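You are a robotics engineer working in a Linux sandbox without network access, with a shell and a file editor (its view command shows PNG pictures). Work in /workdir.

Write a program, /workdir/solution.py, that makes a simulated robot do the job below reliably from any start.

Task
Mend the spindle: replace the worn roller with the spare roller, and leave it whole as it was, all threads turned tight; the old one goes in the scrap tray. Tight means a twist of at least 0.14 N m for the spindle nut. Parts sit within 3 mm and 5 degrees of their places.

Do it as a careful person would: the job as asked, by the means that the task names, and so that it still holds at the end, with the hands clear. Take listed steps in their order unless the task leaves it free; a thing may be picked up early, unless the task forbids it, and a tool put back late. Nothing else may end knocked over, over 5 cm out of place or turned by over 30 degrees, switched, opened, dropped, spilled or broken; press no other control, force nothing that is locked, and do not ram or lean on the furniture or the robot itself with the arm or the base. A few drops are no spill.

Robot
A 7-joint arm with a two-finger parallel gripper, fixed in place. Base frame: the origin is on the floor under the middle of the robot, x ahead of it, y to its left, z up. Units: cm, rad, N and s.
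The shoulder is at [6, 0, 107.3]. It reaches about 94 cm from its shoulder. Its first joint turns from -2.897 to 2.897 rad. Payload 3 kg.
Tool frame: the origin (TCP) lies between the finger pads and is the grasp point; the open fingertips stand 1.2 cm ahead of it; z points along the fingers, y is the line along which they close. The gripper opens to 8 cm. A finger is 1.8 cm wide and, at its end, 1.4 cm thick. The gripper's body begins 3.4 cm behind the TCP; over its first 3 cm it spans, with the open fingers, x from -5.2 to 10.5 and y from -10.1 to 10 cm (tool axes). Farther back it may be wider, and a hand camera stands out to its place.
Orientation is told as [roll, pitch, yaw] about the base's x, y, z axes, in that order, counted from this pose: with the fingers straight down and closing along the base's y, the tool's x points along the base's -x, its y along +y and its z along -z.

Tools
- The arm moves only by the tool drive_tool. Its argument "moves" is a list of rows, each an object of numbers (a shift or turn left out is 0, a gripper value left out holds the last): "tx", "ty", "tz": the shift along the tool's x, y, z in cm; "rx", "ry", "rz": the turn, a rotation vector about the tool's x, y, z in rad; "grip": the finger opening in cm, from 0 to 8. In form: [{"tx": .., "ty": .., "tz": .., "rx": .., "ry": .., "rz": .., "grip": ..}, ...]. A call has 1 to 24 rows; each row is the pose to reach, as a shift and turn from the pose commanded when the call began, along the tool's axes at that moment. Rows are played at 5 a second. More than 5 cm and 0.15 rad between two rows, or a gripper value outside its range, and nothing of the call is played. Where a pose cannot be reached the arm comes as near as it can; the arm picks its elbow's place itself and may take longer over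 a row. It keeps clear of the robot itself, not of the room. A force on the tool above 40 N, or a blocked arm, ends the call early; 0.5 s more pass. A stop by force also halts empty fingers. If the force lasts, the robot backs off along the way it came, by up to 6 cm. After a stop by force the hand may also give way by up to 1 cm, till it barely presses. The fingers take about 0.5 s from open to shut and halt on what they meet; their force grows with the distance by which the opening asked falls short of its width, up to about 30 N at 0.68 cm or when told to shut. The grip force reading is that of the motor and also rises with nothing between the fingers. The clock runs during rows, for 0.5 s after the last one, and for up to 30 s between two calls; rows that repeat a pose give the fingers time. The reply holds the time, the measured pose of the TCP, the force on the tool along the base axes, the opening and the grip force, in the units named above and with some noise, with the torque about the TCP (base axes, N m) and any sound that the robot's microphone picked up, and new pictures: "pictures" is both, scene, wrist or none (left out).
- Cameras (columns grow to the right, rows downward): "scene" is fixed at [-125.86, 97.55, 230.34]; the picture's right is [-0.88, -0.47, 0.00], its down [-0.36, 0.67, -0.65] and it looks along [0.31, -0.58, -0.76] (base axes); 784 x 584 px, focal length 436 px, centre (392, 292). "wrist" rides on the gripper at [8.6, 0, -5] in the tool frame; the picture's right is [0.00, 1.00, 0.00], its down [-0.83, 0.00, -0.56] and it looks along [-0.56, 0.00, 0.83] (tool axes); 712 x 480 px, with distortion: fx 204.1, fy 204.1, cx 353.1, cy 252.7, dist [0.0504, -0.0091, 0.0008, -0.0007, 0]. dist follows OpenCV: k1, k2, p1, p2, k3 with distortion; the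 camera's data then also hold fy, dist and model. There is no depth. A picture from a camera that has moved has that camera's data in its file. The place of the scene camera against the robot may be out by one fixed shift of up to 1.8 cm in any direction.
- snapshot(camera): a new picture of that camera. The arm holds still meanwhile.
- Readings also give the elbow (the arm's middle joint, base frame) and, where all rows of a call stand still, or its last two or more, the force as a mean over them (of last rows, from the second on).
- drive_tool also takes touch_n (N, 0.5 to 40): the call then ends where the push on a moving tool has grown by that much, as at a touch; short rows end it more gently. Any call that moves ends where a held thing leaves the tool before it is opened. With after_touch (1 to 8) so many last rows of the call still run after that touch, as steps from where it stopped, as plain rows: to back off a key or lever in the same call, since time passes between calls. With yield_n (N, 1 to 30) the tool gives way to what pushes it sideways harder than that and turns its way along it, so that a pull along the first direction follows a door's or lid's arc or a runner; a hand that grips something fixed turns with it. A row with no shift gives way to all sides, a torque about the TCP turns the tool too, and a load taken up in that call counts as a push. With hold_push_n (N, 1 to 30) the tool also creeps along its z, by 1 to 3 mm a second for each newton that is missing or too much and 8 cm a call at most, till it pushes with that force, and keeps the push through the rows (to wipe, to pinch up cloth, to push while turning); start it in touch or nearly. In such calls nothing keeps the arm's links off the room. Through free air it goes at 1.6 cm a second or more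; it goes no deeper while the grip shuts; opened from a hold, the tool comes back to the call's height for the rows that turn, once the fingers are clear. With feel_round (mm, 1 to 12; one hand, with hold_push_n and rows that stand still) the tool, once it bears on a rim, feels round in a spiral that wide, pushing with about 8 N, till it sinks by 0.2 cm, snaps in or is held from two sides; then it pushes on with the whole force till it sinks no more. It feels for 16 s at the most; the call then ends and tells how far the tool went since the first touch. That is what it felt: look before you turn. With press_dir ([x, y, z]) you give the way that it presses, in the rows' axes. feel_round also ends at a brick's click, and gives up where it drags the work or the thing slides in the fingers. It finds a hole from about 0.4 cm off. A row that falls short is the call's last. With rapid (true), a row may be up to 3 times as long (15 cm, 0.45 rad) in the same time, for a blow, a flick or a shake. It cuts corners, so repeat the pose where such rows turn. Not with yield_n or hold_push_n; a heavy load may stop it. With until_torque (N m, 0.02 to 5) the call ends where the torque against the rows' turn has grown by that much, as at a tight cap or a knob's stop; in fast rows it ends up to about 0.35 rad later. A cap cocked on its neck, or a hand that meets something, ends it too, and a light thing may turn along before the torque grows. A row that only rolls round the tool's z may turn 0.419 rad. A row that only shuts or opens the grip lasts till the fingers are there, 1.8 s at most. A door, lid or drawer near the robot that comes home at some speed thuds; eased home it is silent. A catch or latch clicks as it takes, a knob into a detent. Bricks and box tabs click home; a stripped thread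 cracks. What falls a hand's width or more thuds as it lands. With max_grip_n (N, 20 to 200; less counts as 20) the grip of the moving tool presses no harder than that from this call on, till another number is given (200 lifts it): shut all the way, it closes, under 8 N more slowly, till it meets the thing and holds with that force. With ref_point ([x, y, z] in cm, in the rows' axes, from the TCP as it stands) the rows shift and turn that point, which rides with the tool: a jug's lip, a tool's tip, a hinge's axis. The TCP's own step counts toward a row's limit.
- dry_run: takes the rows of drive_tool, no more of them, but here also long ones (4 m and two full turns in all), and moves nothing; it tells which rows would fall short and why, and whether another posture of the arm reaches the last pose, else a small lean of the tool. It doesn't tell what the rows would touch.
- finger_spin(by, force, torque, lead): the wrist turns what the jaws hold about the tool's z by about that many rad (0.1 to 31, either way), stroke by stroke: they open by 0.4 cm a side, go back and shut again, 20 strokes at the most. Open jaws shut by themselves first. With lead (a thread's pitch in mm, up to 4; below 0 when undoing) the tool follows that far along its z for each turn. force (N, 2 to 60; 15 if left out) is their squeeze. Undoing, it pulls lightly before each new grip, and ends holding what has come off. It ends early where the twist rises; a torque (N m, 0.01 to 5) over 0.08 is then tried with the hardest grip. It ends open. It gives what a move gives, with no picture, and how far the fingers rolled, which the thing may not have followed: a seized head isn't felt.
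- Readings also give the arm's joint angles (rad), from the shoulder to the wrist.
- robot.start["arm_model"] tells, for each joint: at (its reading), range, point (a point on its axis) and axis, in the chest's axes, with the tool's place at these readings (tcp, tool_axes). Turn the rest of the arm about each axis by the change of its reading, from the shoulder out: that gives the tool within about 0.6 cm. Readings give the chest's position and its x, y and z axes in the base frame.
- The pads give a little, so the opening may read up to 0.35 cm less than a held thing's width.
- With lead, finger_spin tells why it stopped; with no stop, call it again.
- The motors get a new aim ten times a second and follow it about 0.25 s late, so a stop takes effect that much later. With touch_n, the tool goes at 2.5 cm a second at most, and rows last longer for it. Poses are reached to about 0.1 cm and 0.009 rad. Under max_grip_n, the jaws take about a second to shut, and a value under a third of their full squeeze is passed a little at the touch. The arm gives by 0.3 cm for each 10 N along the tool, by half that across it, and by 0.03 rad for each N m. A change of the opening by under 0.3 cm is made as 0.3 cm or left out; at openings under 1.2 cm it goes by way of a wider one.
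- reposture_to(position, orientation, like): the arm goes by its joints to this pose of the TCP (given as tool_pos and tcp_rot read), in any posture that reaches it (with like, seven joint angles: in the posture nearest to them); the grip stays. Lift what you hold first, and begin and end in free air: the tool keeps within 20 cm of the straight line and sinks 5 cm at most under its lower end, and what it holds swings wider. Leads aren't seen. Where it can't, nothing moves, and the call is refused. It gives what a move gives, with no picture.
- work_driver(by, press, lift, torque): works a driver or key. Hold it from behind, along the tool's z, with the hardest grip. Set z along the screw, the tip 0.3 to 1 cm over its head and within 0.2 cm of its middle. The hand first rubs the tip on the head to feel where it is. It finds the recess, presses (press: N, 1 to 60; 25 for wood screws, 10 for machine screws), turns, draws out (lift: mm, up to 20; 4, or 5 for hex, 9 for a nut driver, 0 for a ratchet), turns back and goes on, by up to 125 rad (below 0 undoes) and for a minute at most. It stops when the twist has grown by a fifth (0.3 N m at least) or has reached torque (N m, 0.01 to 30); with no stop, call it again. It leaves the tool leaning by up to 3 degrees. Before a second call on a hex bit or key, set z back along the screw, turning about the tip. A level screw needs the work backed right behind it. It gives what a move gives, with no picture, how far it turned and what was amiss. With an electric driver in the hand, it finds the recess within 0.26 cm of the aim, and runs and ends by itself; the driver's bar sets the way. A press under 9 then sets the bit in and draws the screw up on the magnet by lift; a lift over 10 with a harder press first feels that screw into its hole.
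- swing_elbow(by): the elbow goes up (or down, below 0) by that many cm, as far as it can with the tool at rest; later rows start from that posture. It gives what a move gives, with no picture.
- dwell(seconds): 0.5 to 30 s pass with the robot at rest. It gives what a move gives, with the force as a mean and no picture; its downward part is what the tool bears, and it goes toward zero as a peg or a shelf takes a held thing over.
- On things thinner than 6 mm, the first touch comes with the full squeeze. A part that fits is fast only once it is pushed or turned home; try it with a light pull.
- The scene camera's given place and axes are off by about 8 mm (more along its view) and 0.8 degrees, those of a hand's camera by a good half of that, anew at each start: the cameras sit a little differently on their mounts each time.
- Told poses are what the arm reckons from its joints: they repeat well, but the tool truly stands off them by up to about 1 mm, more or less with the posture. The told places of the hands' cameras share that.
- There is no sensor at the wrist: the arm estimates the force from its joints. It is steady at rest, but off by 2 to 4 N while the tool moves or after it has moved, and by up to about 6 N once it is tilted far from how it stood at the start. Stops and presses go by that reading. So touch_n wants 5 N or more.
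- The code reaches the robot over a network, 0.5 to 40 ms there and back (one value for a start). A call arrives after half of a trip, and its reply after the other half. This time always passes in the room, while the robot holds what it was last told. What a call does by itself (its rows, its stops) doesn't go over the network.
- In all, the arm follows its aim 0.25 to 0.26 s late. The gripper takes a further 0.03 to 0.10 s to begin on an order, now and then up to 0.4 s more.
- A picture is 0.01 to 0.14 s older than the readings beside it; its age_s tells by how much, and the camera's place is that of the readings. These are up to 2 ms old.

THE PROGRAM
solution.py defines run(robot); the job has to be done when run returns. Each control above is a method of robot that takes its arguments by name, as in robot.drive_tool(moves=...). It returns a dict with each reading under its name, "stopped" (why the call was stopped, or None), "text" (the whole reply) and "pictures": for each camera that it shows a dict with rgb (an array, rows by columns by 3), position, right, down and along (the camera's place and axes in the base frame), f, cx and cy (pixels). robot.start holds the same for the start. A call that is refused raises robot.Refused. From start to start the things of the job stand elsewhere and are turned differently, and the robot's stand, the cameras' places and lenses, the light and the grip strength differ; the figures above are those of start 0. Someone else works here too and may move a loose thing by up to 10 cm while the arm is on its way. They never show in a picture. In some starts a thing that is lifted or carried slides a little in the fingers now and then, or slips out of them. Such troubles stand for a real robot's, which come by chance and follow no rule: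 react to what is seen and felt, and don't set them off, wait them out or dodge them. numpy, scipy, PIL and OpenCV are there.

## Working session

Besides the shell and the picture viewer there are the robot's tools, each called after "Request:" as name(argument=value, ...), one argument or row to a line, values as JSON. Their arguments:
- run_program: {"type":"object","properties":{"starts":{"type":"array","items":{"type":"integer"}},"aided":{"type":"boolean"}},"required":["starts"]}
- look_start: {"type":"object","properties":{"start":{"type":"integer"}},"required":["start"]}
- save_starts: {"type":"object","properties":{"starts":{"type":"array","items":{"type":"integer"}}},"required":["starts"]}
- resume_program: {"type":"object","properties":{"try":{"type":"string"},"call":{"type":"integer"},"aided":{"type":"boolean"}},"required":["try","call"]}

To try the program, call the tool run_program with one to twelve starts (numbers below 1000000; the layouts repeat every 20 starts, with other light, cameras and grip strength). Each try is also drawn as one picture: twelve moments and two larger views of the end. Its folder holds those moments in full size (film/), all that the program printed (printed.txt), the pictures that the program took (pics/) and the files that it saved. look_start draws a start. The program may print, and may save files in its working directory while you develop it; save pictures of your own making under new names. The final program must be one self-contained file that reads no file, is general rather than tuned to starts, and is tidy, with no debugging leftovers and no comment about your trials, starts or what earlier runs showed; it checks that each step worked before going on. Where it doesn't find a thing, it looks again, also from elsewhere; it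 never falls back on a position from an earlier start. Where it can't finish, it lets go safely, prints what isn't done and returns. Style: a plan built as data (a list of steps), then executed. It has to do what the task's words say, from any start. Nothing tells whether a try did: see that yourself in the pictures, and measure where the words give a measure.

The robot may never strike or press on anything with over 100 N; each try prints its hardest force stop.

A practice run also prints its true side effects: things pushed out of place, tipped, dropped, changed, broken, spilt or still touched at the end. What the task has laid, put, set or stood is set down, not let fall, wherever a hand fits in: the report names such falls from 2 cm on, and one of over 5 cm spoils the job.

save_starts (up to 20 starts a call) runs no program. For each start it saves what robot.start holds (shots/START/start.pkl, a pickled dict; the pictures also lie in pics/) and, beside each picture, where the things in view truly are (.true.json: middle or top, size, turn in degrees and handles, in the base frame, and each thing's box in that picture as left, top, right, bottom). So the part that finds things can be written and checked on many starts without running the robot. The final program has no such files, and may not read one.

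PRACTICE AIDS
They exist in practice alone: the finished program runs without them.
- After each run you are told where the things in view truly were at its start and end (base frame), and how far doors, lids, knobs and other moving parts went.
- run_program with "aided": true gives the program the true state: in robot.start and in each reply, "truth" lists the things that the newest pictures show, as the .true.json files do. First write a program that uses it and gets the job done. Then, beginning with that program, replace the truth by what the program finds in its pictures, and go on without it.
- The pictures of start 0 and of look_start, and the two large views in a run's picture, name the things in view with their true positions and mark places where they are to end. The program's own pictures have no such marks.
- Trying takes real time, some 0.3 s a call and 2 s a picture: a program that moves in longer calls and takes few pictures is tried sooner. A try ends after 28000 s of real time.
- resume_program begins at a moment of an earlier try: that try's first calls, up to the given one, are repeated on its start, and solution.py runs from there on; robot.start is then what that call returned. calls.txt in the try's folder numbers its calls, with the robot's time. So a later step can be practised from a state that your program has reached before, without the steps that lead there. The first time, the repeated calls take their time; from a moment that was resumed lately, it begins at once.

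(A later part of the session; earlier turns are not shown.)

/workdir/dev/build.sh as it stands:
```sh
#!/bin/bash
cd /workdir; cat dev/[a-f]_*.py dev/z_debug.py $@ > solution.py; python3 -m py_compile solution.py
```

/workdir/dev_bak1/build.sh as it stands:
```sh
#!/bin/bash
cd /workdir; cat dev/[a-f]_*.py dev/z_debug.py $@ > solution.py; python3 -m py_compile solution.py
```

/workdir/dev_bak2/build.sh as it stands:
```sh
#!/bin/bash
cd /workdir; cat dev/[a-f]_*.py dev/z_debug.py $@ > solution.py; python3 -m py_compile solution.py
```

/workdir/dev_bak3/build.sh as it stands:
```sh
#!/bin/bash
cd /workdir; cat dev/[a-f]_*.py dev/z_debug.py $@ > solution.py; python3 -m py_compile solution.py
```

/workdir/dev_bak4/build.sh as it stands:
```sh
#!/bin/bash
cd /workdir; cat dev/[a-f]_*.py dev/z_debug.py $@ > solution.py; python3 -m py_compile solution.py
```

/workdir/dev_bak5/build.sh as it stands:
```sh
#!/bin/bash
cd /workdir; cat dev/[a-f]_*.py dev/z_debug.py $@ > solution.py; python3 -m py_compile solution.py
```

Request:
run_program(
  starts=[1222,1002,1282,1322,1237,1217,1269,1062,1246,1278,1268,902],
  aided=true,
)

```text
start 1222: the program ran to its end; ended at 64 s after 32 calls; force stops 0; side effects: none; picture: runs/036_start1222/film.png
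truly, at the start (base frame, cm): rubber roller middle [0.0, 70.2, 79.3], turned 0.0 degrees; nylon spacer middle [0.0, 70.2, 81.6], turned 0.0 degrees; spare roller middle [10.5, 75.7, 75.7], turned 52.0 degrees; nylon spacer middle [0.0, 70.2, 86.2], turned 0.0 degrees; rubber roller middle [0.0, 70.2, 88.5], turned 0.0 degrees; steel collar middle [0.0, 70.2, 90.7], turned 0.0 degrees; bronze bush middle [0.0, 70.2, 91.8], turned 0.0 degrees; spindle nut middle [0.0, 70.2, 93.1], turned 0.0 degrees; worn roller middle [0.0, 70.2, 83.9], turned 0.0 degrees; scrap tray top [-0.9, 59.4, 74.4], turned -162.0 degrees
truly, at the end (base frame, cm): rubber roller middle [0.0, 70.2, 79.3], turned 0.0 degrees; spare roller middle [10.5, 75.7, 75.7], turned 52.0 degrees; rubber roller middle [0.0, 70.2, 88.5], turned 0.0 degrees; steel collar middle [0.0, 70.2, 90.7], turned 0.0 degrees; bronze bush middle [0.0, 70.2, 91.8], turned 0.0 degrees; spindle nut middle [0.0, 70.2, 93.1], turned 0.0 degrees; worn roller middle [0.0, 70.2, 83.9], turned 0.0 degrees; scrap tray top [-0.9, 59.4, 74.4], turned -162.0 degrees; scrap tray middle [-0.9, 59.4, 75.5], turned -162.0 degrees; leaflet middle [13.0, 103.6, 87.3], turned -6.0 degrees; diary middle [34.5, 71.5, 74.8], turned -2.0 degrees; jotter middle [34.5, 59.7, 74.8], turned 3.0 degrees; planner middle [34.5, 83.3, 74.8], turned 4.0 degrees
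top [-0.1 70.2 93.9] spare [10.5 75.8 74.1] tray [-0.9 59.5 74.1] views 13
The spindle is mended.

start 1002: the program ran to its end; ended at 65 s after 35 calls; force stops 0; side effects: none; picture: runs/036_start1002/film.png
truly, at the start (base frame, cm): rubber roller middle [0.0, 70.2, 79.3], turned 0.0 degrees; spare roller middle [10.5, 75.7, 75.7], turned 52.0 degrees; nylon spacer middle [0.0, 70.2, 86.2], turned 0.0 degrees; rubber roller middle [0.0, 70.2, 88.5], turned 0.0 degrees; steel collar middle [0.0, 70.2, 90.7], turned 0.0 degrees; bronze bush middle [0.0, 70.2, 91.8], turned 0.0 degrees; spindle nut middle [0.0, 70.2, 93.1], turned 0.0 degrees; worn roller middle [0.0, 70.2, 83.9], turned 0.0 degrees; scrap tray top [-0.9, 59.4, 74.4], turned -162.0 degrees
truly, at the end (base frame, cm): rubber roller middle [0.0, 70.2, 79.3], turned 0.0 degrees; spare roller middle [10.5, 75.7, 75.7], turned 52.0 degrees; rubber roller middle [0.0, 70.2, 88.5], turned 0.0 degrees; steel collar middle [0.0, 70.2, 90.7], turned 0.0 degrees; bronze bush middle [0.0, 70.2, 91.8], turned 0.0 degrees; spindle nut middle [0.0, 70.2, 93.1], turned 0.0 degrees; worn roller middle [0.0, 70.2, 83.9], turned 0.0 degrees; scrap tray top [-0.9, 59.4, 74.4], turned -162.0 degrees; scrap tray middle [-0.9, 59.4, 75.5], turned -162.0 degrees; leaflet middle [13.0, 103.6, 87.3], turned -6.0 degrees; diary middle [34.5, 71.5, 74.8], turned -2.0 degrees; jotter middle [34.5, 59.7, 74.8], turned 3.0 degrees; planner middle [34.5, 83.3, 74.8], turned 4.0 degrees
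posture False None [ 1.   -0.34  0.    2.24  0.    1.1  -0.  ] [ 1.06 -0.81  0.98  2.06  0.65  1.6   1.88]
posture True None [ 1.06 -0.81  0.98  0.9   0.65  1.6   1.88] [ 1.06 -0.8   1.    0.89  0.62  1.6   1.89]
posture True None [ 0.5 -0.7  0.   0.9  0.   1.4  0.5] [ 0.5  -0.69  0.    0.89 -0.    1.41  0.5 ]
top [ 0.  70.2 93.8] spare [10.5 75.8 73.9] tray [-0.9 59.5 73.9] views 13
The spindle is mended.

start 1282: the program ran to its end; ended at 66 s after 35 calls; force stops 0; side effects: none; picture: runs/036_start1282/film.png
truly, at the start (base frame, cm): rubber roller middle [0.0, 70.2, 79.3], turned 0.0 degrees; spare roller middle [10.5, 75.7, 75.7], turned 52.0 degrees; nylon spacer middle [0.0, 70.2, 86.2], turned 0.0 degrees; rubber roller middle [0.0, 70.2, 88.5], turned 0.0 degrees; steel collar middle [0.0, 70.2, 90.7], turned 0.0 degrees; bronze bush middle [0.0, 70.2, 91.8], turned 0.0 degrees; spindle nut middle [0.0, 70.2, 93.1], turned 0.0 degrees; worn roller middle [0.0, 70.2, 83.9], turned 0.0 degrees; scrap tray top [-0.9, 59.4, 74.4], turned -162.0 degrees
truly, at the end (base frame, cm): rubber roller middle [0.0, 70.2, 79.3], turned 0.0 degrees; spare roller middle [10.5, 75.7, 75.7], turned 52.0 degrees; rubber roller middle [0.0, 70.2, 88.5], turned 0.0 degrees; steel collar middle [0.0, 70.2, 90.7], turned 0.0 degrees; bronze bush middle [0.0, 70.2, 91.8], turned 0.0 degrees; spindle nut middle [0.0, 70.2, 93.1], turned 0.0 degrees; worn roller middle [0.0, 70.2, 83.9], turned 0.0 degrees; scrap tray top [-0.9, 59.4, 74.4], turned -162.0 degrees; scrap tray middle [-0.9, 59.4, 75.5], turned -162.0 degrees; leaflet middle [13.0, 103.6, 87.3], turned -6.0 degrees; diary middle [34.5, 71.5, 74.8], turned -2.0 degrees;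 jotter middle [34.5, 59.7, 74.8], turned 3.0 degrees; planner middle [34.5, 83.3, 74.8], turned 4.0 degrees
truly, parts that move: brown mailer left inner wall turns from 90 (shut) to 0 (open) degrees: 0 at the start, 0 to 0 on the way, 0 at the end
posture False None [ 1.   -0.34  0.    2.24 -0.    1.1   0.  ] [ 1.16 -0.67  0.92  2.15  0.52  1.46  1.9 ]
posture True None [ 1.16 -0.67  0.92  0.9   0.52  1.46  1.9 ] [ 1.15 -0.67  0.92  0.89  0.53  1.47  1.89]
posture True None [ 0.5 -0.7  0.   0.9  0.   1.4  0.5] [ 0.51 -0.7   0.    0.89 -0.    1.41  0.51]
top [ 0.  70.3 93.7] spare [10.6 75.8 73.8] tray [-0.8 59.7 73.8] views 13
The spindle is mended.

start 1322: the program ran to its end; ended at 66 s after 35 calls; force stops 0; side effects: none; picture: runs/036_start1322/film.png
truly, at the start (base frame, cm): rubber roller middle [0.0, 70.2, 79.3], turned 0.0 degrees; spare roller middle [10.5, 75.7, 75.7], turned 52.0 degrees; nylon spacer middle [0.0, 70.2, 86.2], turned 0.0 degrees; rubber roller middle [0.0, 70.2, 88.5], turned 0.0 degrees; steel collar middle [0.0, 70.2, 90.7], turned 0.0 degrees; bronze bush middle [0.0, 70.2, 91.8], turned 0.0 degrees; spindle nut middle [0.0, 70.2, 93.1], turned 0.0 degrees; worn roller middle [0.0, 70.2, 83.9], turned 0.0 degrees; scrap tray top [-0.9, 59.4, 74.4], turned -162.0 degrees
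truly, at the end (base frame, cm): rubber roller middle [0.0, 70.2, 79.3], turned 0.0 degrees; spare roller middle [10.5, 75.7, 75.7], turned 52.0 degrees; rubber roller middle [0.0, 70.2, 88.5], turned 0.0 degrees; steel collar middle [0.0, 70.2, 90.7], turned 0.0 degrees; bronze bush middle [0.0, 70.2, 91.8], turned 0.0 degrees; spindle nut middle [0.0, 70.2, 93.1], turned 0.0 degrees; worn roller middle [0.0, 70.2, 83.9], turned 0.0 degrees; scrap tray top [-0.9, 59.4, 74.4], turned -162.0 degrees; scrap tray middle [-0.9, 59.4, 75.5], turned -162.0 degrees; leaflet middle [13.0, 103.6, 87.3], turned -6.0 degrees; diary middle [34.5, 71.5, 74.8], turned -2.0 degrees; jotter middle [34.5, 59.7, 74.8], turned 3.0 degrees; planner middle [34.5, 83.3, 74.8], turned 4.0 degrees
posture False None [ 1.   -0.34  0.    2.24 -0.    1.1   0.  ] [ 1.22 -0.56  0.78  2.17  0.39  1.4   1.84]
posture True None [ 1.22 -0.56  0.78  0.9   0.39  1.4   1.84] [ 1.21 -0.57  0.77  0.91  0.4   1.4   1.83]
posture True None [ 0.5 -0.7  0.   0.9  0.   1.4  0.5] [ 0.51 -0.7   0.    0.89 -0.01  1.4   0.5 ]
top [-0.1 70.2 93.9] spare [10.4 75.7 74. ] tray [-1.  59.5 74. ] views 13
The spindle is mended.

start 1237: the program ran to its end; ended at 68 s after 35 calls; force stops 0; side effects: none; picture: runs/036_start1237/film.png
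truly, at the start (base frame, cm): rubber roller middle [28.4, 70.9, 79.3], turned -45.0 degrees; spare roller middle [25.5, 53.8, 75.7], turned -122.0 degrees; rubber roller middle [28.4, 70.9, 88.5], turned -45.0 degrees; steel collar middle [28.4, 70.9, 90.7], turned -45.0 degrees; bronze bush middle [28.4, 70.9, 91.8], turned -45.0 degrees; spindle nut middle [28.4, 70.9, 93.1], turned -45.0 degrees; worn roller middle [28.4, 70.9, 83.9], turned -45.0 degrees; scrap tray top [17.8, 81.5, 74.4], turned -45.0 degrees
truly, at the end (base frame, cm): rubber roller middle [28.4, 70.9, 79.3], turned -45.0 degrees; spare roller middle [25.5, 53.8, 75.7], turned -122.0 degrees; rubber roller middle [28.4, 70.9, 88.5], turned -45.0 degrees; steel collar middle [28.4, 70.9, 90.7], turned -45.0 degrees; bronze bush middle [28.4, 70.9, 91.8], turned -45.0 degrees; spindle nut middle [28.4, 70.9, 93.1], turned -45.0 degrees; worn roller middle [28.4, 70.9, 83.9], turned -45.0 degrees; scrap tray top [17.8, 81.5, 74.4], turned -45.0 degrees; scrap tray middle [17.8, 81.5, 75.5], turned -45.0 degrees; diary middle [53.7, 47.4, 74.8], turned -47.0 degrees; jotter middle [45.4, 39.0, 74.8], turned -42.0 degrees; planner middle [62.1, 55.7, 74.8], turned -41.0 degrees; leaflet middle [67.9, 83.9, 87.3], turned -44.0 degrees
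posture False None [ 1.   -0.34  0.    2.24 -0.    1.1  -0.  ] [ 0.98 -0.8   0.77  2.13  0.52  1.63  1.62]
posture True None [ 0.98 -0.8   0.77  0.9   0.52  1.63  1.62] [ 0.98 -0.8   0.77  0.9   0.52  1.64  1.62]
posture True None [ 0.5 -0.7  0.   0.9  0.   1.4  0.5] [ 0.5 -0.7  0.   0.9 -0.   1.4  0.5]
top [28.5 70.8 93.9] spare [25.5 53.7 74. ] tray [18.2 81.4 74. ] views 13
The spindle is mended.

start 1217: the program ran to its end; ended at 66 s after 35 calls; force stops 0; side effects: none; picture: runs/036_start1217/film.png
truly, at the start (base frame, cm): rubber roller middle [28.4, 70.9, 79.3], turned -45.0 degrees; spare roller middle [25.5, 53.8, 75.7], turned -122.0 degrees; rubber roller middle [28.4, 70.9, 88.5], turned -45.0 degrees; spindle nut middle [28.4, 70.9, 93.1], turned -45.0 degrees; worn roller middle [28.4, 70.9, 83.9], turned -45.0 degrees; scrap tray top [17.8, 81.5, 74.4], turned -45.0 degrees
truly, at the end (base frame, cm): rubber roller middle [28.4, 70.9, 79.3], turned -45.0 degrees; spare roller middle [25.5, 53.8, 75.7], turned -122.0 degrees; rubber roller middle [28.4, 70.9, 88.5], turned -45.0 degrees; steel collar middle [28.4, 70.9, 90.7], turned -45.0 degrees; bronze bush middle [28.4, 70.9, 91.8], turned -45.0 degrees; spindle nut middle [28.4, 70.9, 93.1], turned -45.0 degrees; worn roller middle [28.4, 70.9, 83.9], turned -45.0 degrees; scrap tray top [17.8, 81.5, 74.4], turned -45.0 degrees; scrap tray middle [17.8, 81.5, 75.5], turned -45.0 degrees; diary middle [53.7, 47.4, 74.8], turned -47.0 degrees; jotter middle [45.4, 39.0, 74.8], turned -42.0 degrees; planner middle [62.1, 55.7, 74.8], turned -41.0 degrees; leaflet middle [67.9, 83.9, 87.3], turned -44.0 degrees
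posture False None [ 1.   -0.34  0.    2.24 -0.    1.1   0.  ] [ 0.95 -0.64  0.85  2.03  0.47  1.57  1.69]
posture True None [ 0.95 -0.64  0.85  0.9   0.47  1.57  1.69] [ 0.96 -0.64  0.85  0.91  0.46  1.56  1.69]
posture True None [ 0.5 -0.7  0.   0.9  0.   1.4  0.5] [ 0.5 -0.7  0.   0.9 -0.   1.4  0.5]
top [28.5 70.9 94. ] spare [25.6 53.8 74.2] tray [18.  81.3 74.2] views 13
The spindle is mended.

start 1269: the program ran to its end; ended at 59 s after 32 calls; force stops 0; side effects: none; picture: runs/036_start1269/film.png
truly, at the start (base frame, cm): rubber roller middle [20.0, 70.2, 79.3], turned 0.0 degrees; spare roller middle [10.7, 70.9, 75.7], turned -131.0 degrees; rubber roller middle [20.0, 70.2, 88.5], turned 0.0 degrees; worn roller middle [20.0, 70.2, 83.9], turned 0.0 degrees; scrap tray top [21.8, 59.9, 74.4], turned -88.0 degrees
truly, at the end (base frame, cm): rubber roller middle [20.0, 70.2, 79.3], turned 0.0 degrees; spare roller middle [10.7, 70.9, 75.7], turned -131.0 degrees; rubber roller middle [20.0, 70.2, 88.5], turned 0.0 degrees; steel collar middle [20.0, 70.2, 90.7], turned 0.0 degrees; bronze bush middle [20.0, 70.2, 91.8], turned 0.0 degrees; spindle nut middle [20.0, 70.2, 93.1], turned 0.0 degrees; worn roller middle [20.0, 70.2, 83.9], turned 0.0 degrees; scrap tray top [21.8, 59.9, 74.4], turned -88.0 degrees; scrap tray middle [21.8, 59.9, 75.5], turned -88.0 degrees; leaflet middle [28.9, 102.0, 87.3], turned -7.0 degrees; diary middle [54.5, 71.5, 74.8], turned -2.0 degrees; jotter middle [54.5, 59.7, 74.8], turned 3.0 degrees; planner middle [54.5, 83.3, 74.8], turned 4.0 degrees
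truly, parts that move: brown mailer left inner wall turns from 90 (shut) to 0 (open) degrees: 0 at the start, 0 to 0 on the way, 0 at the end
top [20.1 70.2 93.9] spare [10.8 71.  74. ] tray [21.9 60.  74. ] views 13
The spindle is mended.

start 1062: the program ran to its end; ended at 64 s after 32 calls; force stops 0; side effects: none; picture: runs/036_start1062/film.png
truly, at the start (base frame, cm): rubber roller middle [0.0, 70.2, 79.3], turned 0.0 degrees; spare roller middle [10.5, 75.7, 75.7], turned 52.0 degrees; nylon spacer middle [0.0, 70.2, 86.2], turned 0.0 degrees; rubber roller middle [0.0, 70.2, 88.5], turned 0.0 degrees; steel collar middle [0.0, 70.2, 90.7], turned 0.0 degrees; bronze bush middle [0.0, 70.2, 91.8], turned 0.0 degrees; spindle nut middle [0.0, 70.2, 93.1], turned 0.0 degrees; worn roller middle [0.0, 70.2, 83.9], turned 0.0 degrees; scrap tray top [-0.9, 59.4, 74.4], turned -162.0 degrees; scrap tray middle [-0.9, 59.4, 75.5], turned -162.0 degrees
truly, at the end (base frame, cm): rubber roller middle [0.0, 70.2, 79.3], turned 0.0 degrees; spare roller middle [10.5, 75.7, 75.7], turned 52.0 degrees; rubber roller middle [0.0, 70.2, 88.5], turned 0.0 degrees; steel collar middle [0.0, 70.2, 90.7], turned 0.0 degrees; bronze bush middle [0.0, 70.2, 91.8], turned 0.0 degrees; spindle nut middle [0.0, 70.2, 93.1], turned 0.0 degrees; worn roller middle [0.0, 70.2, 83.9], turned 0.0 degrees; scrap tray top [-0.9, 59.4, 74.4], turned -162.0 degrees; scrap tray middle [-0.9, 59.4, 75.5], turned -162.0 degrees; leaflet middle [13.1, 103.6, 87.3], turned -6.0 degrees; diary middle [34.5, 71.5, 74.8], turned -2.0 degrees; jotter middle [34.5, 59.7, 74.8], turned 3.0 degrees; planner middle [34.5, 83.3, 74.8], turned 4.0 degrees
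top [-0.1 70.2 93.9] spare [10.5 75.8 74. ] tray [-1.  59.5 74. ] views 13
The spindle is mended.

start 1246: the program ran to its end; ended at 62 s after 32 calls; force stops 0; side effects: none; picture: runs/036_start1246/film.png
truly, at the start (base frame, cm): rubber roller middle [20.0, 70.2, 79.3], turned 0.0 degrees; spare roller middle [9.0, 71.4, 75.7], turned -105.0 degrees; rubber roller middle [20.0, 70.2, 88.5], turned 0.0 degrees; worn roller middle [20.0, 70.2, 83.9], turned 0.0 degrees; scrap tray top [36.7, 72.5, 74.4], turned 154.0 degrees
truly, at the end (base frame, cm): rubber roller middle [20.0, 70.2, 79.3], turned 0.0 degrees; spare roller middle [9.0, 71.4, 75.7], turned -105.0 degrees; rubber roller middle [20.0, 70.2, 88.5], turned 0.0 degrees; steel collar middle [20.0, 70.2, 90.7], turned 0.0 degrees; bronze bush middle [20.0, 70.2, 91.8], turned 0.0 degrees; spindle nut middle [20.0, 70.2, 93.1], turned 0.0 degrees; worn roller middle [20.0, 70.2, 83.9], turned 0.0 degrees; scrap tray top [36.7, 72.5, 74.4], turned 154.0 degrees; scrap tray middle [36.7, 72.5, 75.5], turned 154.0 degrees; leaflet middle [33.9, 102.6, 87.3], turned 9.0 degrees; diary middle [54.5, 71.5, 74.8], turned -2.0 degrees; jotter middle [54.5, 59.7, 74.8], turned 3.0 degrees; planner middle [54.5, 83.3, 74.8], turned 4.0 degrees
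top [20.1 70.2 93.8] spare [ 9.  71.5 74. ] tray [36.7 72.6 74. ] views 13
The spindle is mended.

start 1278: the program ran to its end; ended at 61 s after 32 calls; force stops 0; side effects: none; picture: runs/036_start1278/film.png
truly, at the start (base frame, cm): rubber roller middle [25.0, 65.2, 79.3], turned 0.0 degrees; spare roller middle [34.7, 66.4, 75.7], turned 11.0 degrees; nylon spacer middle [25.0, 65.2, 86.2], turned 0.0 degrees; rubber roller middle [25.0, 65.2, 88.5], turned 0.0 degrees; steel collar middle [25.0, 65.2, 90.7], turned 0.0 degrees; bronze bush middle [25.0, 65.2, 91.8], turned 0.0 degrees; spindle nut middle [25.0, 65.2, 93.1], turned 0.0 degrees; worn roller middle [25.0, 65.2, 83.9], turned 0.0 degrees; scrap tray top [29.3, 53.3, 74.4], turned 79.0 degrees
truly, at the end (base frame, cm): rubber roller middle [25.0, 65.2, 79.3], turned 0.0 degrees; spare roller middle [34.7, 66.4, 75.7], turned 11.0 degrees; rubber roller middle [25.0, 65.2, 88.5], turned 0.0 degrees; steel collar middle [25.0, 65.2, 90.7], turned 0.0 degrees; bronze bush middle [25.0, 65.2, 91.8], turned 0.0 degrees; spindle nut middle [25.0, 65.2, 93.1], turned 0.0 degrees; worn roller middle [25.0, 65.2, 83.9], turned 0.0 degrees; scrap tray top [29.3, 53.3, 74.4], turned 79.0 degrees; scrap tray middle [29.3, 53.3, 75.5], turned 79.0 degrees; leaflet middle [29.2, 92.1, 87.3], turned -17.0 degrees; diary middle [59.5, 66.5, 74.8], turned -2.0 degrees; jotter middle [59.5, 54.7, 74.8], turned 3.0 degrees; planner middle [59.5, 78.3, 74.8], turned 4.0 degrees
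top [25.1 65.2 93.9] spare [34.7 66.4 74. ] tray [29.2 53.3 74. ] views 13
The spindle is mended.

start 1268: the program ran to its end; ended at 61 s after 32 calls; force stops 0; side effects: none; picture: runs/036_start1268/film.png
truly, at the start (base frame, cm): rubber roller middle [49.6, -56.7, 79.3], turned -135.0 degrees; spare roller middle [25.6, -57.7, 75.7], turned -150.0 degrees; rubber roller middle [49.6, -56.7, 88.5], turned -135.0 degrees; steel collar middle [49.6, -56.7, 90.7], turned -135.0 degrees; bronze bush middle [49.6, -56.7, 91.8], turned -135.0 degrees; spindle nut middle [49.6, -56.7, 93.1], turned -135.0 degrees; worn roller middle [49.6, -56.7, 83.9], turned -135.0 degrees; scrap tray top [60.2, -46.1, 74.4], turned -135.0 degrees
truly, at the end (base frame, cm): rubber roller middle [49.6, -56.7, 79.3], turned -135.0 degrees; spare roller middle [25.6, -57.7, 75.7], turned -150.0 degrees; rubber roller middle [49.6, -56.7, 88.5], turned -135.0 degrees; steel collar middle [49.6, -56.7, 90.7], turned -135.0 degrees; bronze bush middle [49.6, -56.7, 91.8], turned -135.0 degrees; spindle nut middle [49.6, -56.7, 93.1], turned -135.0 degrees; worn roller middle [49.6, -56.7, 83.9], turned -135.0 degrees; scrap tray top [60.2, -46.1, 74.4], turned -135.0 degrees; scrap tray middle [60.2, -46.1, 75.5], turned -135.0 degrees; leaflet middle [64.1, -80.6, 87.3], turned -116.0 degrees; diary middle [26.1, -82.0, 74.8], turned -137.0 degrees; jotter middle [17.8, -73.7, 74.8], turned -132.0 degrees; planner middle [34.5, -90.4, 74.8], turned -131.0 degrees
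top [ 49.7 -56.7  94. ] spare [ 25.6 -57.6  74.1] tray [ 60.1 -46.2  74.1] views 13
The spindle is mended.

start 902: the program ran to its end; ended at 66 s after 35 calls; force stops 0; side effects: none; picture: runs/036_start902/film.png
truly, at the start (base frame, cm): rubber roller middle [0.0, 70.2, 79.3], turned 0.0 degrees; nylon spacer middle [0.0, 70.2, 81.6], turned 0.0 degrees; spare roller middle [10.5, 75.7, 75.7], turned 52.0 degrees; nylon spacer middle [0.0, 70.2, 86.2], turned 0.0 degrees; rubber roller middle [0.0, 70.2, 88.5], turned 0.0 degrees; steel collar middle [0.0, 70.2, 90.7], turned 0.0 degrees; bronze bush middle [0.0, 70.2, 91.8], turned 0.0 degrees; spindle nut middle [0.0, 70.2, 93.1], turned 0.0 degrees; worn roller middle [0.0, 70.2, 83.9], turned 0.0 degrees; scrap tray top [-0.9, 59.4, 74.4], turned -162.0 degrees
truly, at the end (base frame, cm): rubber roller middle [0.0, 70.2, 79.3], turned 0.0 degrees; spare roller middle [10.5, 75.7, 75.7], turned 52.0 degrees; rubber roller middle [0.0, 70.2, 88.5], turned 0.0 degrees; steel collar middle [0.0, 70.2, 90.7], turned 0.0 degrees; bronze bush middle [0.0, 70.2, 91.8], turned 0.0 degrees; spindle nut middle [0.0, 70.2, 93.1], turned 0.0 degrees; worn roller middle [0.0, 70.2, 83.9], turned 0.0 degrees; scrap tray top [-0.9, 59.4, 74.4], turned -162.0 degrees; scrap tray middle [-0.9, 59.4, 75.5], turned -162.0 degrees; leaflet middle [13.1, 103.6, 87.3], turned -6.0 degrees; diary middle [34.5, 71.5, 74.8], turned -2.0 degrees; jotter middle [34.5, 59.7, 74.8], turned 3.0 degrees; planner middle [34.5, 83.3, 74.8], turned 4.0 degrees
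posture False None [ 1.   -0.34  0.    2.24  0.    1.1  -0.  ] [ 0.93 -0.72  0.94  2.17  0.56  1.47  1.66]
posture True None [ 0.93 -0.72  0.94  0.9   0.56  1.47  1.66] [ 0.94 -0.72  0.94  0.9   0.56  1.46  1.66]
posture True None [ 0.5 -0.7  0.   0.9  0.   1.4  0.5] [ 0.51 -0.7   0.    0.9  -0.01  1.4   0.5 ]
top [-0.  70.2 93.8] spare [10.5 75.8 73.9] tray [-0.8 59.4 73.9] views 13
The spindle is mended.
```

```bash
cd /workdir && dev/build.sh && rm -rf dev_bak6 && cp -r dev dev_bak6
```

```text
(no output)
```

Request:
run_program(
  starts=[1102,2000,2001,2003,2004,2005,2006,2007,2008,2009,2010,2017],
)

```text
start 1102: the program ran to its end; ended at 992 s after 345 calls; force stops 0; side effects: none; picture: runs/037_start1102/film.png
truly, at the start (base frame, cm): rubber roller middle [0.0, 70.2, 79.3], turned 0.0 degrees; nylon spacer middle [0.0, 70.2, 81.6], turned 0.0 degrees; spare roller middle [10.5, 75.7, 75.7], turned 52.0 degrees; nylon spacer middle [0.0, 70.2, 86.2], turned 0.0 degrees; rubber roller middle [0.0, 70.2, 88.5], turned 0.0 degrees; steel collar middle [0.0, 70.2, 90.7], turned 0.0 degrees; bronze bush middle [0.0, 70.2, 91.8], turned 0.0 degrees; spindle nut middle [0.0, 70.2, 93.1], turned 0.0 degrees; worn roller middle [0.0, 70.2, 83.9], turned 0.0 degrees; scrap tray top [-0.9, 59.4, 74.4], turned -162.0 degrees
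truly, at the end (base frame, cm): rubber roller middle [0.0, 70.2, 79.3], turned 0.0 degrees; spare roller middle [0.0, 70.2, 83.9], turned -82.0 degrees; rubber roller middle [0.0, 70.2, 88.5], turned -1.0 degrees; steel collar middle [0.0, 70.2, 90.7], turned 0.0 degrees; bronze bush middle [0.0, 70.2, 91.8], turned 2.0 degrees; spindle nut middle [0.0, 70.2, 93.1], turned 152.0 degrees; worn roller middle [-1.3, 59.3, 76.1], turned -10.0 degrees; scrap tray top [-0.9, 59.4, 74.4], turned -162.0 degrees; scrap tray middle [-0.9, 59.4, 75.5], turned -162.0 degrees
truly, parts that move: brown mailer left inner wall turns from 90 (shut) to 0 (open) degrees: 0 at the start, 0 to 0 on the way, 0 at the end; brown mailer left outer wall turns from 90 (shut) to 0 (open) degrees: -0 at the start, -0 to -0 on the way, -0 at the end; brown mailer left front ear turns from 90 (shut) to 0 (open) degrees: -0 at the start, -0 to -0 on the way, -0 at the end; brown mailer left back ear turns from 90 (shut) to 0 (open) degrees: 0 at the start, 0 to 0 on the way, 0 at the end
The spindle is mended.

start 2000: the program ran to its end; ended at 993 s after 351 calls; force stops 0; side effects: none; picture: runs/037_start2000/film.png
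truly, at the start (base frame, cm): rubber roller middle [42.6, 35.5, 79.3], turned -45.0 degrees; spare roller middle [51.5, 26.6, 75.7], turned -125.0 degrees; rubber roller middle [42.6, 35.5, 88.5], turned -45.0 degrees; steel collar middle [42.6, 35.5, 90.7], turned -45.0 degrees; bronze bush middle [42.6, 35.5, 91.8], turned -45.0 degrees; spindle nut middle [42.6, 35.5, 93.1], turned -45.0 degrees; worn roller middle [42.6, 35.5, 83.9], turned -45.0 degrees; scrap tray top [32.0, 46.1, 74.4], turned -45.0 degrees; scrap tray middle [32.0, 46.1, 75.5], turned -45.0 degrees; leaflet middle [63.4, 47.7, 87.3], turned -53.0 degrees
truly, at the end (base frame, cm): rubber roller middle [42.6, 35.5, 79.3], turned -45.0 degrees; spare roller middle [42.6, 35.5, 83.9], turned 112.0 degrees; rubber roller middle [42.6, 35.5, 88.5], turned -45.0 degrees; steel collar middle [42.5, 35.5, 90.7], turned -46.0 degrees; bronze bush middle [42.6, 35.5, 91.8], turned -39.0 degrees; spindle nut middle [42.6, 35.5, 93.1], turned 97.0 degrees; worn roller middle [31.8, 45.8, 76.1], turned -29.0 degrees; scrap tray top [32.0, 46.1, 74.4], turned -45.0 degrees; scrap tray middle [32.0, 46.1, 75.5], turned -45.0 degrees
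truly, parts that move: brown mailer left inner wall turns from 90 (shut) to 0 (open) degrees: 0 at the start, 0 to 0 on the way, 0 at the end; brown mailer left wall top turns from 90 (shut) to 0 (open) degrees: 0 at the start, 0 to 0 on the way, 0 at the end; brown mailer left outer wall turns from 90 (shut) to 0 (open) degrees: -0 at the start, -0 to -0 on the way, -0 at the end; brown mailer left back ear turns from 90 (shut) to 0 (open) degrees: 0 at the start, 0 to 0 on the way, 0 at the end; brown mailer left front ear turns from 90 (shut) to 0 (open) degrees: -0 at the start, -0 to -0 on the way, -0 at the end; brown mailer left lid wing turns from 90 (shut) to 0 (open) degrees: 0 at the start, 0 to 0 on the way, 0 at the end
The spindle is mended.

start 2001: the program ran to its end; ended at 1009 s after 373 calls; force stops 0; side effects: none; picture: runs/037_start2001/film.png
truly, at the start (base frame, cm): rubber roller middle [14.3, 56.7, 79.3], turned -45.0 degrees; spare roller middle [33.4, 38.1, 75.7], turned 23.0 degrees; worn roller middle [14.3, 56.7, 83.9], turned -45.0 degrees; scrap tray top [3.7, 67.3, 74.4], turned -45.0 degrees
truly, at the end (base frame, cm): rubber roller middle [14.3, 56.7, 79.3], turned -45.0 degrees; spare roller middle [14.3, 56.7, 83.9], turned 50.0 degrees; rubber roller middle [14.3, 56.7, 88.5], turned -45.0 degrees; steel collar middle [14.2, 56.7, 90.7], turned -51.0 degrees; bronze bush middle [14.3, 56.7, 91.8], turned -46.0 degrees; spindle nut middle [14.3, 56.7, 93.1], turned 97.0 degrees; worn roller middle [3.2, 67.5, 76.1], turned -42.0 degrees; scrap tray top [3.7, 67.4, 74.4], turned -45.0 degrees; scrap tray middle [3.7, 67.4, 75.5], turned -45.0 degrees
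truly, parts that move: brown mailer left inner wall turns from 90 (shut) to 0 (open) degrees: 0 at the start, 0 to 0 on the way, 0 at the end; brown mailer left wall top turns from 90 (shut) to 0 (open) degrees: 0 at the start, 0 to 0 on the way, 0 at the end; brown mailer left outer wall turns from 90 (shut) to 0 (open) degrees: -0 at the start, -0 to -0 on the way, -0 at the end; brown mailer left front ear turns from 90 (shut) to 0 (open) degrees: -0 at the start, -0 to -0 on the way, -0 at the end; brown mailer left lid wing turns from 90 (shut) to 0 (open) degrees: 0 at the start, 0 to 0 on the way, 0 at the end; brown mailer left back ear turns from 90 (shut) to 0 (open) degrees: 0 at the start, 0 to 0 on the way, 0 at the end
The spindle is mended.

start 2003: the program ran to its end; ended at 913 s after 356 calls; force stops 0; side effects: none; picture: runs/037_start2003/film.png
truly, at the start (base frame, cm): rubber roller middle [63.8, 35.5, 79.3], turned -45.0 degrees; spare roller middle [54.4, 42.9, 75.7], turned -141.0 degrees; rubber roller middle [63.8, 35.5, 88.5], turned -45.0 degrees; steel collar middle [63.8, 35.5, 90.7], turned -45.0 degrees; bronze bush middle [63.8, 35.5, 91.8], turned -45.0 degrees; spindle nut middle [63.8, 35.5, 93.1], turned -45.0 degrees; worn roller middle [63.8, 35.5, 83.9], turned -45.0 degrees; scrap tray top [78.1, 26.9, 74.4], turned -145.0 degrees
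truly, at the end (base frame, cm): rubber roller middle [63.8, 35.5, 79.3], turned -45.0 degrees; spare roller middle [63.8, 35.5, 83.9], turned -151.0 degrees; rubber roller middle [63.8, 35.5, 88.5], turned -44.0 degrees; steel collar middle [63.8, 35.5, 90.7], turned -45.0 degrees; bronze bush middle [63.8, 35.5, 91.8], turned -51.0 degrees; spindle nut middle [63.8, 35.5, 93.1], turned -46.0 degrees; worn roller middle [77.9, 26.7, 76.1], turned -21.0 degrees; scrap tray top [78.1, 26.9, 74.4], turned -145.0 degrees; scrap tray middle [78.1, 26.9, 75.5], turned -145.0 degrees; leaflet middle [93.9, 47.3, 87.3], turned -44.0 degrees; diary middle [89.1, 12.0, 74.8], turned -47.0 degrees; planner middle [97.4, 20.4, 74.8], turned -41.0 degrees; jotter middle [80.8, 3.7, 74.8], turned -42.0 degrees
truly, parts that move: brown mailer left inner wall turns from 90 (shut) to 0 (open) degrees: 0 at the start, 0 to 0 on the way, 0 at the end; brown mailer left wall top turns from 90 (shut) to 0 (open) degrees: 0 at the start, 0 to 0 on the way, 0 at the end; brown mailer left outer wall turns from 90 (shut) to 0 (open) degrees: -0 at the start, -0 to -0 on the way, -0 at the end; brown mailer left front ear turns from 90 (shut) to 0 (open) degrees: -0 at the start, -0 to -0 on the way, -0 at the end; brown mailer left back ear turns from 90 (shut) to 0 (open) degrees: 0 at the start, 0 to 0 on the way, 0 at the end; brown mailer left lid wing turns from 90 (shut) to 0 (open) degrees: 0 at the start, 0 to 0 on the way, 0 at the end
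The spindle is mended.

start 2004: the program ran to its end; ended at 970 s after 369 calls; force stops 0; side effects: none; picture: runs/037_start2004/film.png
truly, at the start (base frame, cm): rubber roller middle [63.8, 42.6, 79.3], turned -45.0 degrees; nylon spacer middle [63.8, 42.6, 81.6], turned -45.0 degrees; spare roller middle [68.0, 49.4, 75.7], turned 29.0 degrees; nylon spacer middle [63.8, 42.6, 86.2], turned -45.0 degrees; rubber roller middle [63.8, 42.6, 88.5], turned -45.0 degrees; steel collar middle [63.8, 42.6, 90.7], turned -45.0 degrees; bronze bush middle [63.8, 42.6, 91.8], turned -45.0 degrees; spindle nut middle [63.8, 42.6, 93.1], turned -45.0 degrees; worn roller middle [63.8, 42.6, 83.9], turned -45.0 degrees; scrap tray top [53.2, 53.2, 74.4], turned -45.0 degrees
truly, at the end (base frame, cm): rubber roller middle [63.8, 42.6, 79.3], turned -44.0 degrees; spare roller middle [63.8, 42.6, 83.9], turned 43.0 degrees; nylon spacer middle [63.8, 42.6, 86.2], turned -49.0 degrees; rubber roller middle [63.8, 42.6, 88.5], turned -36.0 degrees; steel collar middle [63.7, 42.6, 90.7], turned -45.0 degrees; bronze bush middle [63.8, 42.6, 91.8], turned -46.0 degrees; spindle nut middle [63.8, 42.6, 93.1], turned -40.0 degrees; worn roller middle [53.0, 53.3, 76.1], turned -20.0 degrees; scrap tray top [53.2, 53.2, 74.4], turned -45.0 degrees; scrap tray middle [53.2, 53.2, 75.5], turned -45.0 degrees
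truly, parts that move: brown mailer left inner wall turns from 90 (shut) to 0 (open) degrees: 0 at the start, 0 to 0 on the way, 0 at the end; brown mailer left front ear turns from 90 (shut) to 0 (open) degrees: -0 at the start, -0 to -0 on the way, -0 at the end; brown mailer left back ear turns from 90 (shut) to 0 (open) degrees: 0 at the start, 0 to 0 on the way, 0 at the end
The spindle is mended.

start 2005: the program ran to its end; ended at 945 s after 353 calls; force stops 0; side effects: none; picture: runs/037_start2005/film.png
truly, at the start (base frame, cm): rubber roller middle [35.5, 63.8, 79.3], turned -45.0 degrees; nylon spacer middle [35.5, 63.8, 81.6], turned -45.0 degrees; spare roller middle [46.4, 53.9, 75.7], turned -108.0 degrees; nylon spacer middle [35.5, 63.8, 86.2], turned -45.0 degrees; rubber roller middle [35.5, 63.8, 88.5], turned -45.0 degrees; steel collar middle [35.5, 63.8, 90.7], turned -45.0 degrees; bronze bush middle [35.5, 63.8, 91.8], turned -45.0 degrees; spindle nut middle [35.5, 63.8, 93.1], turned -45.0 degrees; worn roller middle [35.5, 63.8, 83.9], turned -45.0 degrees; scrap tray top [24.9, 74.4, 74.4], turned -45.0 degrees
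truly, at the end (base frame, cm): rubber roller middle [35.5, 63.8, 79.3], turned -45.0 degrees; spare roller middle [35.5, 63.8, 83.9], turned 87.0 degrees; rubber roller middle [35.5, 63.7, 88.5], turned -45.0 degrees; steel collar middle [35.5, 63.8, 90.7], turned -44.0 degrees; bronze bush middle [35.5, 63.8, 91.8], turned -46.0 degrees; spindle nut middle [35.5, 63.8, 93.1], turned -52.0 degrees; worn roller middle [24.6, 74.3, 76.1], turned -34.0 degrees; scrap tray top [24.9, 74.5, 74.4], turned -45.0 degrees; scrap tray middle [24.9, 74.5, 75.5], turned -45.0 degrees
truly, parts that move: brown mailer left inner wall turns from 90 (shut) to 0 (open) degrees: 0 at the start, 0 to 0 on the way, 0 at the end; brown mailer left wall top turns from 90 (shut) to 0 (open) degrees: 0 at the start, 0 to 0 on the way, 0 at the end; brown mailer left outer wall turns from 90 (shut) to 0 (open) degrees: -0 at the start, -0 to -0 on the way, -0 at the end; brown mailer left front ear turns from 90 (shut) to 0 (open) degrees: -0 at the start, -0 to -0 on the way, -0 at the end
The spindle is mended.

start 2006: the program ran to its end; ended at 896 s after 330 calls; force stops 0; side effects: none; picture: runs/037_start2006/film.png
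truly, at the start (base frame, cm): rubber roller middle [20.0, 70.2, 79.3], turned 0.0 degrees; nylon spacer middle [20.0, 70.2, 81.6], turned 0.0 degrees; spare roller middle [9.0, 71.4, 75.7], turned -105.0 degrees; nylon spacer middle [20.0, 70.2, 86.2], turned 0.0 degrees; rubber roller middle [20.0, 70.2, 88.5], turned 0.0 degrees; steel collar middle [20.0, 70.2, 90.7], turned 0.0 degrees; spindle nut middle [20.0, 70.2, 93.1], turned 0.0 degrees; worn roller middle [20.0, 70.2, 83.9], turned 0.0 degrees; scrap tray top [36.7, 72.5, 74.4], turned 154.0 degrees
truly, at the end (base frame, cm): rubber roller middle [20.0, 70.2, 79.3], turned 0.0 degrees; spare roller middle [20.0, 70.2, 83.9], turned -114.0 degrees; rubber roller middle [20.0, 70.2, 88.5], turned 1.0 degrees; steel collar middle [20.0, 70.2, 90.7], turned 0.0 degrees; bronze bush middle [20.0, 70.2, 91.8], turned -5.0 degrees; spindle nut middle [20.0, 70.2, 93.1], turned -5.0 degrees; worn roller middle [36.3, 72.3, 76.1], turned 23.0 degrees; scrap tray top [36.7, 72.5, 74.4], turned 154.0 degrees; scrap tray middle [36.7, 72.5, 75.5], turned 154.0 degrees; leaflet middle [33.9, 102.6, 87.3], turned 9.0 degrees; diary middle [54.5, 71.5, 74.8], turned -2.0 degrees; jotter middle [54.5, 59.7, 74.8], turned 3.0 degrees; planner middle [54.5, 83.3, 74.8], turned 4.0 degrees
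truly, parts that move: brown mailer left inner wall turns from 90 (shut) to 0 (open) degrees: 0 at the start, 0 to 0 on the way, 0 at the end; brown mailer left wall top turns from 90 (shut) to 0 (open) degrees: 0 at the start, 0 to 0 on the way, 0 at the end; brown mailer left outer wall turns from 90 (shut) to 0 (open) degrees: -0 at the start, -0 to -0 on the way, -0 at the end; brown mailer left front ear turns from 90 (shut) to 0 (open) degrees: -0 at the start, -0 to -0 on the way, -0 at the end; brown mailer left back ear turns from 90 (shut) to 0 (open) degrees: 0 at the start, 0 to 0 on the way, 0 at the end
The spindle is mended.

start 2007: the program ran to its end; ended at 953 s after 332 calls; force stops 0; side effects: none; picture: runs/037_start2007/film.png
truly, at the start (base frame, cm): rubber roller middle [53.2, -60.2, 79.3], turned -135.0 degrees; spare roller middle [45.8, -55.4, 75.7], turned -160.0 degrees; rubber roller middle [53.2, -60.2, 88.5], turned -135.0 degrees; steel collar middle [53.2, -60.2, 90.7], turned -135.0 degrees; bronze bush middle [53.2, -60.2, 91.8], turned -135.0 degrees; spindle nut middle [53.2, -60.2, 93.1], turned -135.0 degrees; worn roller middle [53.2, -60.2, 83.9], turned -135.0 degrees; scrap tray top [63.8, -49.6, 74.4], turned -135.0 degrees
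truly, at the end (base frame, cm): rubber roller middle [53.2, -60.3, 79.3], turned -135.0 degrees; spare roller middle [53.2, -60.2, 83.9], turned -164.0 degrees; rubber roller middle [53.2, -60.2, 88.5], turned -134.0 degrees; steel collar middle [53.2, -60.2, 90.7], turned -149.0 degrees; bronze bush middle [53.2, -60.2, 91.8], turned -134.0 degrees; spindle nut middle [53.2, -60.2, 93.1], turned -156.0 degrees; worn roller middle [63.6, -49.5, 76.1], turned -112.0 degrees; scrap tray top [63.8, -49.7, 74.4], turned -135.0 degrees; scrap tray middle [63.8, -49.7, 75.5], turned -135.0 degrees
truly, parts that move: brown mailer left inner wall turns from 90 (shut) to 0 (open) degrees: 0 at the start, 0 to 0 on the way, 0 at the end; brown mailer left wall top turns from 90 (shut) to 0 (open) degrees: 0 at the start, 0 to 0 on the way, 0 at the end; brown mailer left outer wall turns from 90 (shut) to 0 (open) degrees: -0 at the start, -0 to -0 on the way, -0 at the end; brown mailer left front ear turns from 90 (shut) to 0 (open) degrees: -0 at the start, -0 to -0 on the way, -0 at the end; brown mailer left back ear turns from 90 (shut) to 0 (open) degrees: 0 at the start, 0 to 0 on the way, 0 at the end
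The spindle is mended.

start 2008: the program ran to its end; ended at 1030 s after 404 calls; force stops 0; side effects: none; picture: runs/037_start2008/film.png
truly, at the start (base frame, cm): rubber roller middle [49.6, -56.7, 79.3], turned -135.0 degrees; spare roller middle [25.6, -57.7, 75.7], turned -150.0 degrees; rubber roller middle [49.6, -56.7, 88.5], turned -135.0 degrees; steel collar middle [49.6, -56.7, 90.7], turned -135.0 degrees; bronze bush middle [49.6, -56.7, 91.8], turned -135.0 degrees; spindle nut middle [49.6, -56.7, 93.1], turned -135.0 degrees; worn roller middle [49.6, -56.7, 83.9], turned -135.0 degrees; scrap tray top [60.2, -46.1, 74.4], turned -135.0 degrees; jotter middle [17.8, -73.7, 74.8], turned -132.0 degrees
truly, at the end (base frame, cm): rubber roller middle [49.6, -56.7, 79.3], turned -135.0 degrees; spare roller middle [49.7, -56.7, 83.9], turned -142.0 degrees; rubber roller middle [49.6, -56.7, 88.5], turned -82.0 degrees; steel collar middle [49.7, -56.7, 90.7], turned -135.0 degrees; bronze bush middle [49.7, -56.7, 91.8], turned -134.0 degrees; spindle nut middle [49.6, -56.7, 93.1], turned 19.0 degrees; worn roller middle [60.3, -45.9, 76.1], turned -111.0 degrees; scrap tray top [60.3, -46.1, 74.4], turned -135.0 degrees; scrap tray middle [60.3, -46.1, 75.5], turned -135.0 degrees
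truly, parts that move: brown mailer left inner wall turns from 90 (shut) to 0 (open) degrees: 0 at the start, 0 to 0 on the way, 0 at the end; brown mailer left wall top turns from 90 (shut) to 0 (open) degrees: 0 at the start, 0 to 0 on the way, 0 at the end; brown mailer left outer wall turns from 90 (shut) to 0 (open) degrees: -0 at the start, -0 to -0 on the way, -0 at the end; brown mailer left front ear turns from 90 (shut) to 0 (open) degrees: -0 at the start, -0 to -0 on the way, -0 at the end
The spindle is mended.

start 2009: the program ran to its end; ended at 960 s after 332 calls; force stops 0; side effects: none; picture: runs/037_start2009/film.png
truly, at the start (base frame, cm): rubber roller middle [20.0, 70.2, 79.3], turned 0.0 degrees; spare roller middle [10.7, 70.9, 75.7], turned -131.0 degrees; nylon spacer middle [20.0, 70.2, 86.2], turned 0.0 degrees; rubber roller middle [20.0, 70.2, 88.5], turned 0.0 degrees; steel collar middle [20.0, 70.2, 90.7], turned 0.0 degrees; bronze bush middle [20.0, 70.2, 91.8], turned 0.0 degrees; spindle nut middle [20.0, 70.2, 93.1], turned 0.0 degrees; worn roller middle [20.0, 70.2, 83.9], turned 0.0 degrees; scrap tray top [21.8, 59.9, 74.4], turned -88.0 degrees
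truly, at the end (base frame, cm): rubber roller middle [20.0, 70.2, 79.3], turned 0.0 degrees; spare roller middle [20.0, 70.2, 83.9], turned -133.0 degrees; rubber roller middle [20.0, 70.2, 88.5], turned 1.0 degrees; steel collar middle [20.0, 70.2, 90.7], turned 0.0 degrees; bronze bush middle [20.0, 70.2, 91.8], turned -5.0 degrees; spindle nut middle [20.0, 70.2, 93.1], turned -2.0 degrees; worn roller middle [21.5, 59.7, 76.1], turned 8.0 degrees; scrap tray top [21.8, 59.9, 74.4], turned -88.0 degrees; scrap tray middle [21.8, 59.9, 75.5], turned -88.0 degrees
truly, parts that move: brown mailer left inner wall turns from 90 (shut) to 0 (open) degrees: 0 at the start, 0 to 0 on the way, 0 at the end; brown mailer left wall top turns from 90 (shut) to 0 (open) degrees: 0 at the start, 0 to 0 on the way, 0 at the end; brown mailer left outer wall turns from 90 (shut) to 0 (open) degrees: -0 at the start, -0 to -0 on the way, -0 at the end; brown mailer left front ear turns from 90 (shut) to 0 (open) degrees: -0 at the start, -0 to -0 on the way, -0 at the end; brown mailer left back ear turns from 90 (shut) to 0 (open) degrees: 0 at the start, 0 to 0 on the way, 0 at the end
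The spindle is mended.

start 2010: the program ran to its end; ended at 940 s after 354 calls; force stops 0; side effects: none; picture: runs/037_start2010/film.png
truly, at the start (base frame, cm): rubber roller middle [35.5, 56.7, 79.3], turned -45.0 degrees; spare roller middle [50.1, 44.9, 75.7], turned 6.0 degrees; rubber roller middle [35.5, 56.7, 88.5], turned -45.0 degrees; steel collar middle [35.5, 56.7, 90.7], turned -45.0 degrees; bronze bush middle [35.5, 56.7, 91.8], turned -45.0 degrees; spindle nut middle [35.5, 56.7, 93.1], turned -45.0 degrees; worn roller middle [35.5, 56.7, 83.9], turned -45.0 degrees; scrap tray top [24.9, 67.3, 74.4], turned -45.0 degrees; scrap tray middle [24.9, 67.3, 75.5], turned -45.0 degrees
truly, at the end (base frame, cm): rubber roller middle [35.5, 56.7, 79.3], turned -45.0 degrees; spare roller middle [35.5, 56.7, 83.9], turned -10.0 degrees; rubber roller middle [35.5, 56.7, 88.5], turned -45.0 degrees; steel collar middle [35.5, 56.7, 90.7], turned -45.0 degrees; bronze bush middle [35.5, 56.7, 91.8], turned -45.0 degrees; spindle nut middle [35.5, 56.7, 93.1], turned -27.0 degrees; worn roller middle [24.4, 67.4, 76.1], turned -33.0 degrees; scrap tray top [24.9, 67.4, 74.4], turned -45.0 degrees; scrap tray middle [24.9, 67.4, 75.5], turned -45.0 degrees
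truly, parts that move: brown mailer left inner wall turns from 90 (shut) to 0 (open) degrees: 0 at the start, 0 to 0 on the way, 0 at the end; brown mailer left wall top turns from 90 (shut) to 0 (open) degrees: 0 at the start, 0 to 0 on the way, 0 at the end; brown mailer left outer wall turns from 90 (shut) to 0 (open) degrees: -0 at the start, -0 to -0 on the way, -0 at the end; brown mailer left front ear turns from 90 (shut) to 0 (open) degrees: -0 at the start, -0 to -0 on the way, -0 at the end; brown mailer left back ear turns from 90 (shut) to 0 (open) degrees: 0 at the start, 0 to 0 on the way, 0 at the end; brown mailer left lid wing turns from 90 (shut) to 0 (open) degrees: 0 at the start, 0 to 0 on the way, 0 at the end
The spindle is mended.

start 2017: the program ran to its end; ended at 935 s after 343 calls; force stops 0; side effects: none; picture: runs/037_start2017/film.png
truly, at the start (base frame, cm): rubber roller middle [28.4, 70.9, 79.3], turned -45.0 degrees; spare roller middle [25.5, 53.8, 75.7], turned -122.0 degrees; rubber roller middle [28.4, 70.9, 88.5], turned -45.0 degrees; steel collar middle [28.4, 70.9, 90.7], turned -45.0 degrees; bronze bush middle [28.4, 70.9, 91.8], turned -45.0 degrees; spindle nut middle [28.4, 70.9, 93.1], turned -45.0 degrees; worn roller middle [28.4, 70.9, 83.9], turned -45.0 degrees; scrap tray top [17.8, 81.5, 74.4], turned -45.0 degrees
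truly, at the end (base frame, cm): rubber roller middle [28.4, 70.9, 79.3], turned -45.0 degrees; spare roller middle [28.4, 70.9, 83.9], turned -121.0 degrees; rubber roller middle [28.4, 70.9, 88.5], turned -44.0 degrees; steel collar middle [28.4, 70.9, 90.7], turned -45.0 degrees; bronze bush middle [28.4, 70.9, 91.8], turned -54.0 degrees; spindle nut middle [28.4, 70.9, 93.1], turned -67.0 degrees; worn roller middle [17.4, 81.3, 76.1], turned -23.0 degrees; scrap tray top [17.8, 81.5, 74.4], turned -45.0 degrees; scrap tray middle [17.8, 81.5, 75.5], turned -45.0 degrees
truly, parts that move: brown mailer left inner wall turns from 90 (shut) to 0 (open) degrees: 0 at the start, 0 to 0 on the way, 0 at the end; brown mailer left wall top turns from 90 (shut) to 0 (open) degrees: 0 at the start, 0 to 0 on the way, 0 at the end; brown mailer left outer wall turns from 90 (shut) to 0 (open) degrees: -0 at the start, -0 to -0 on the way, -0 at the end; brown mailer left front ear turns from 90 (shut) to 0 (open) degrees: -0 at the start, -0 to -0 on the way, -0 at the end; brown mailer left back ear turns from 90 (shut) to 0 (open) degrees: 0 at the start, 0 to 0 on the way, 0 at the end
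The spindle is mended.
```

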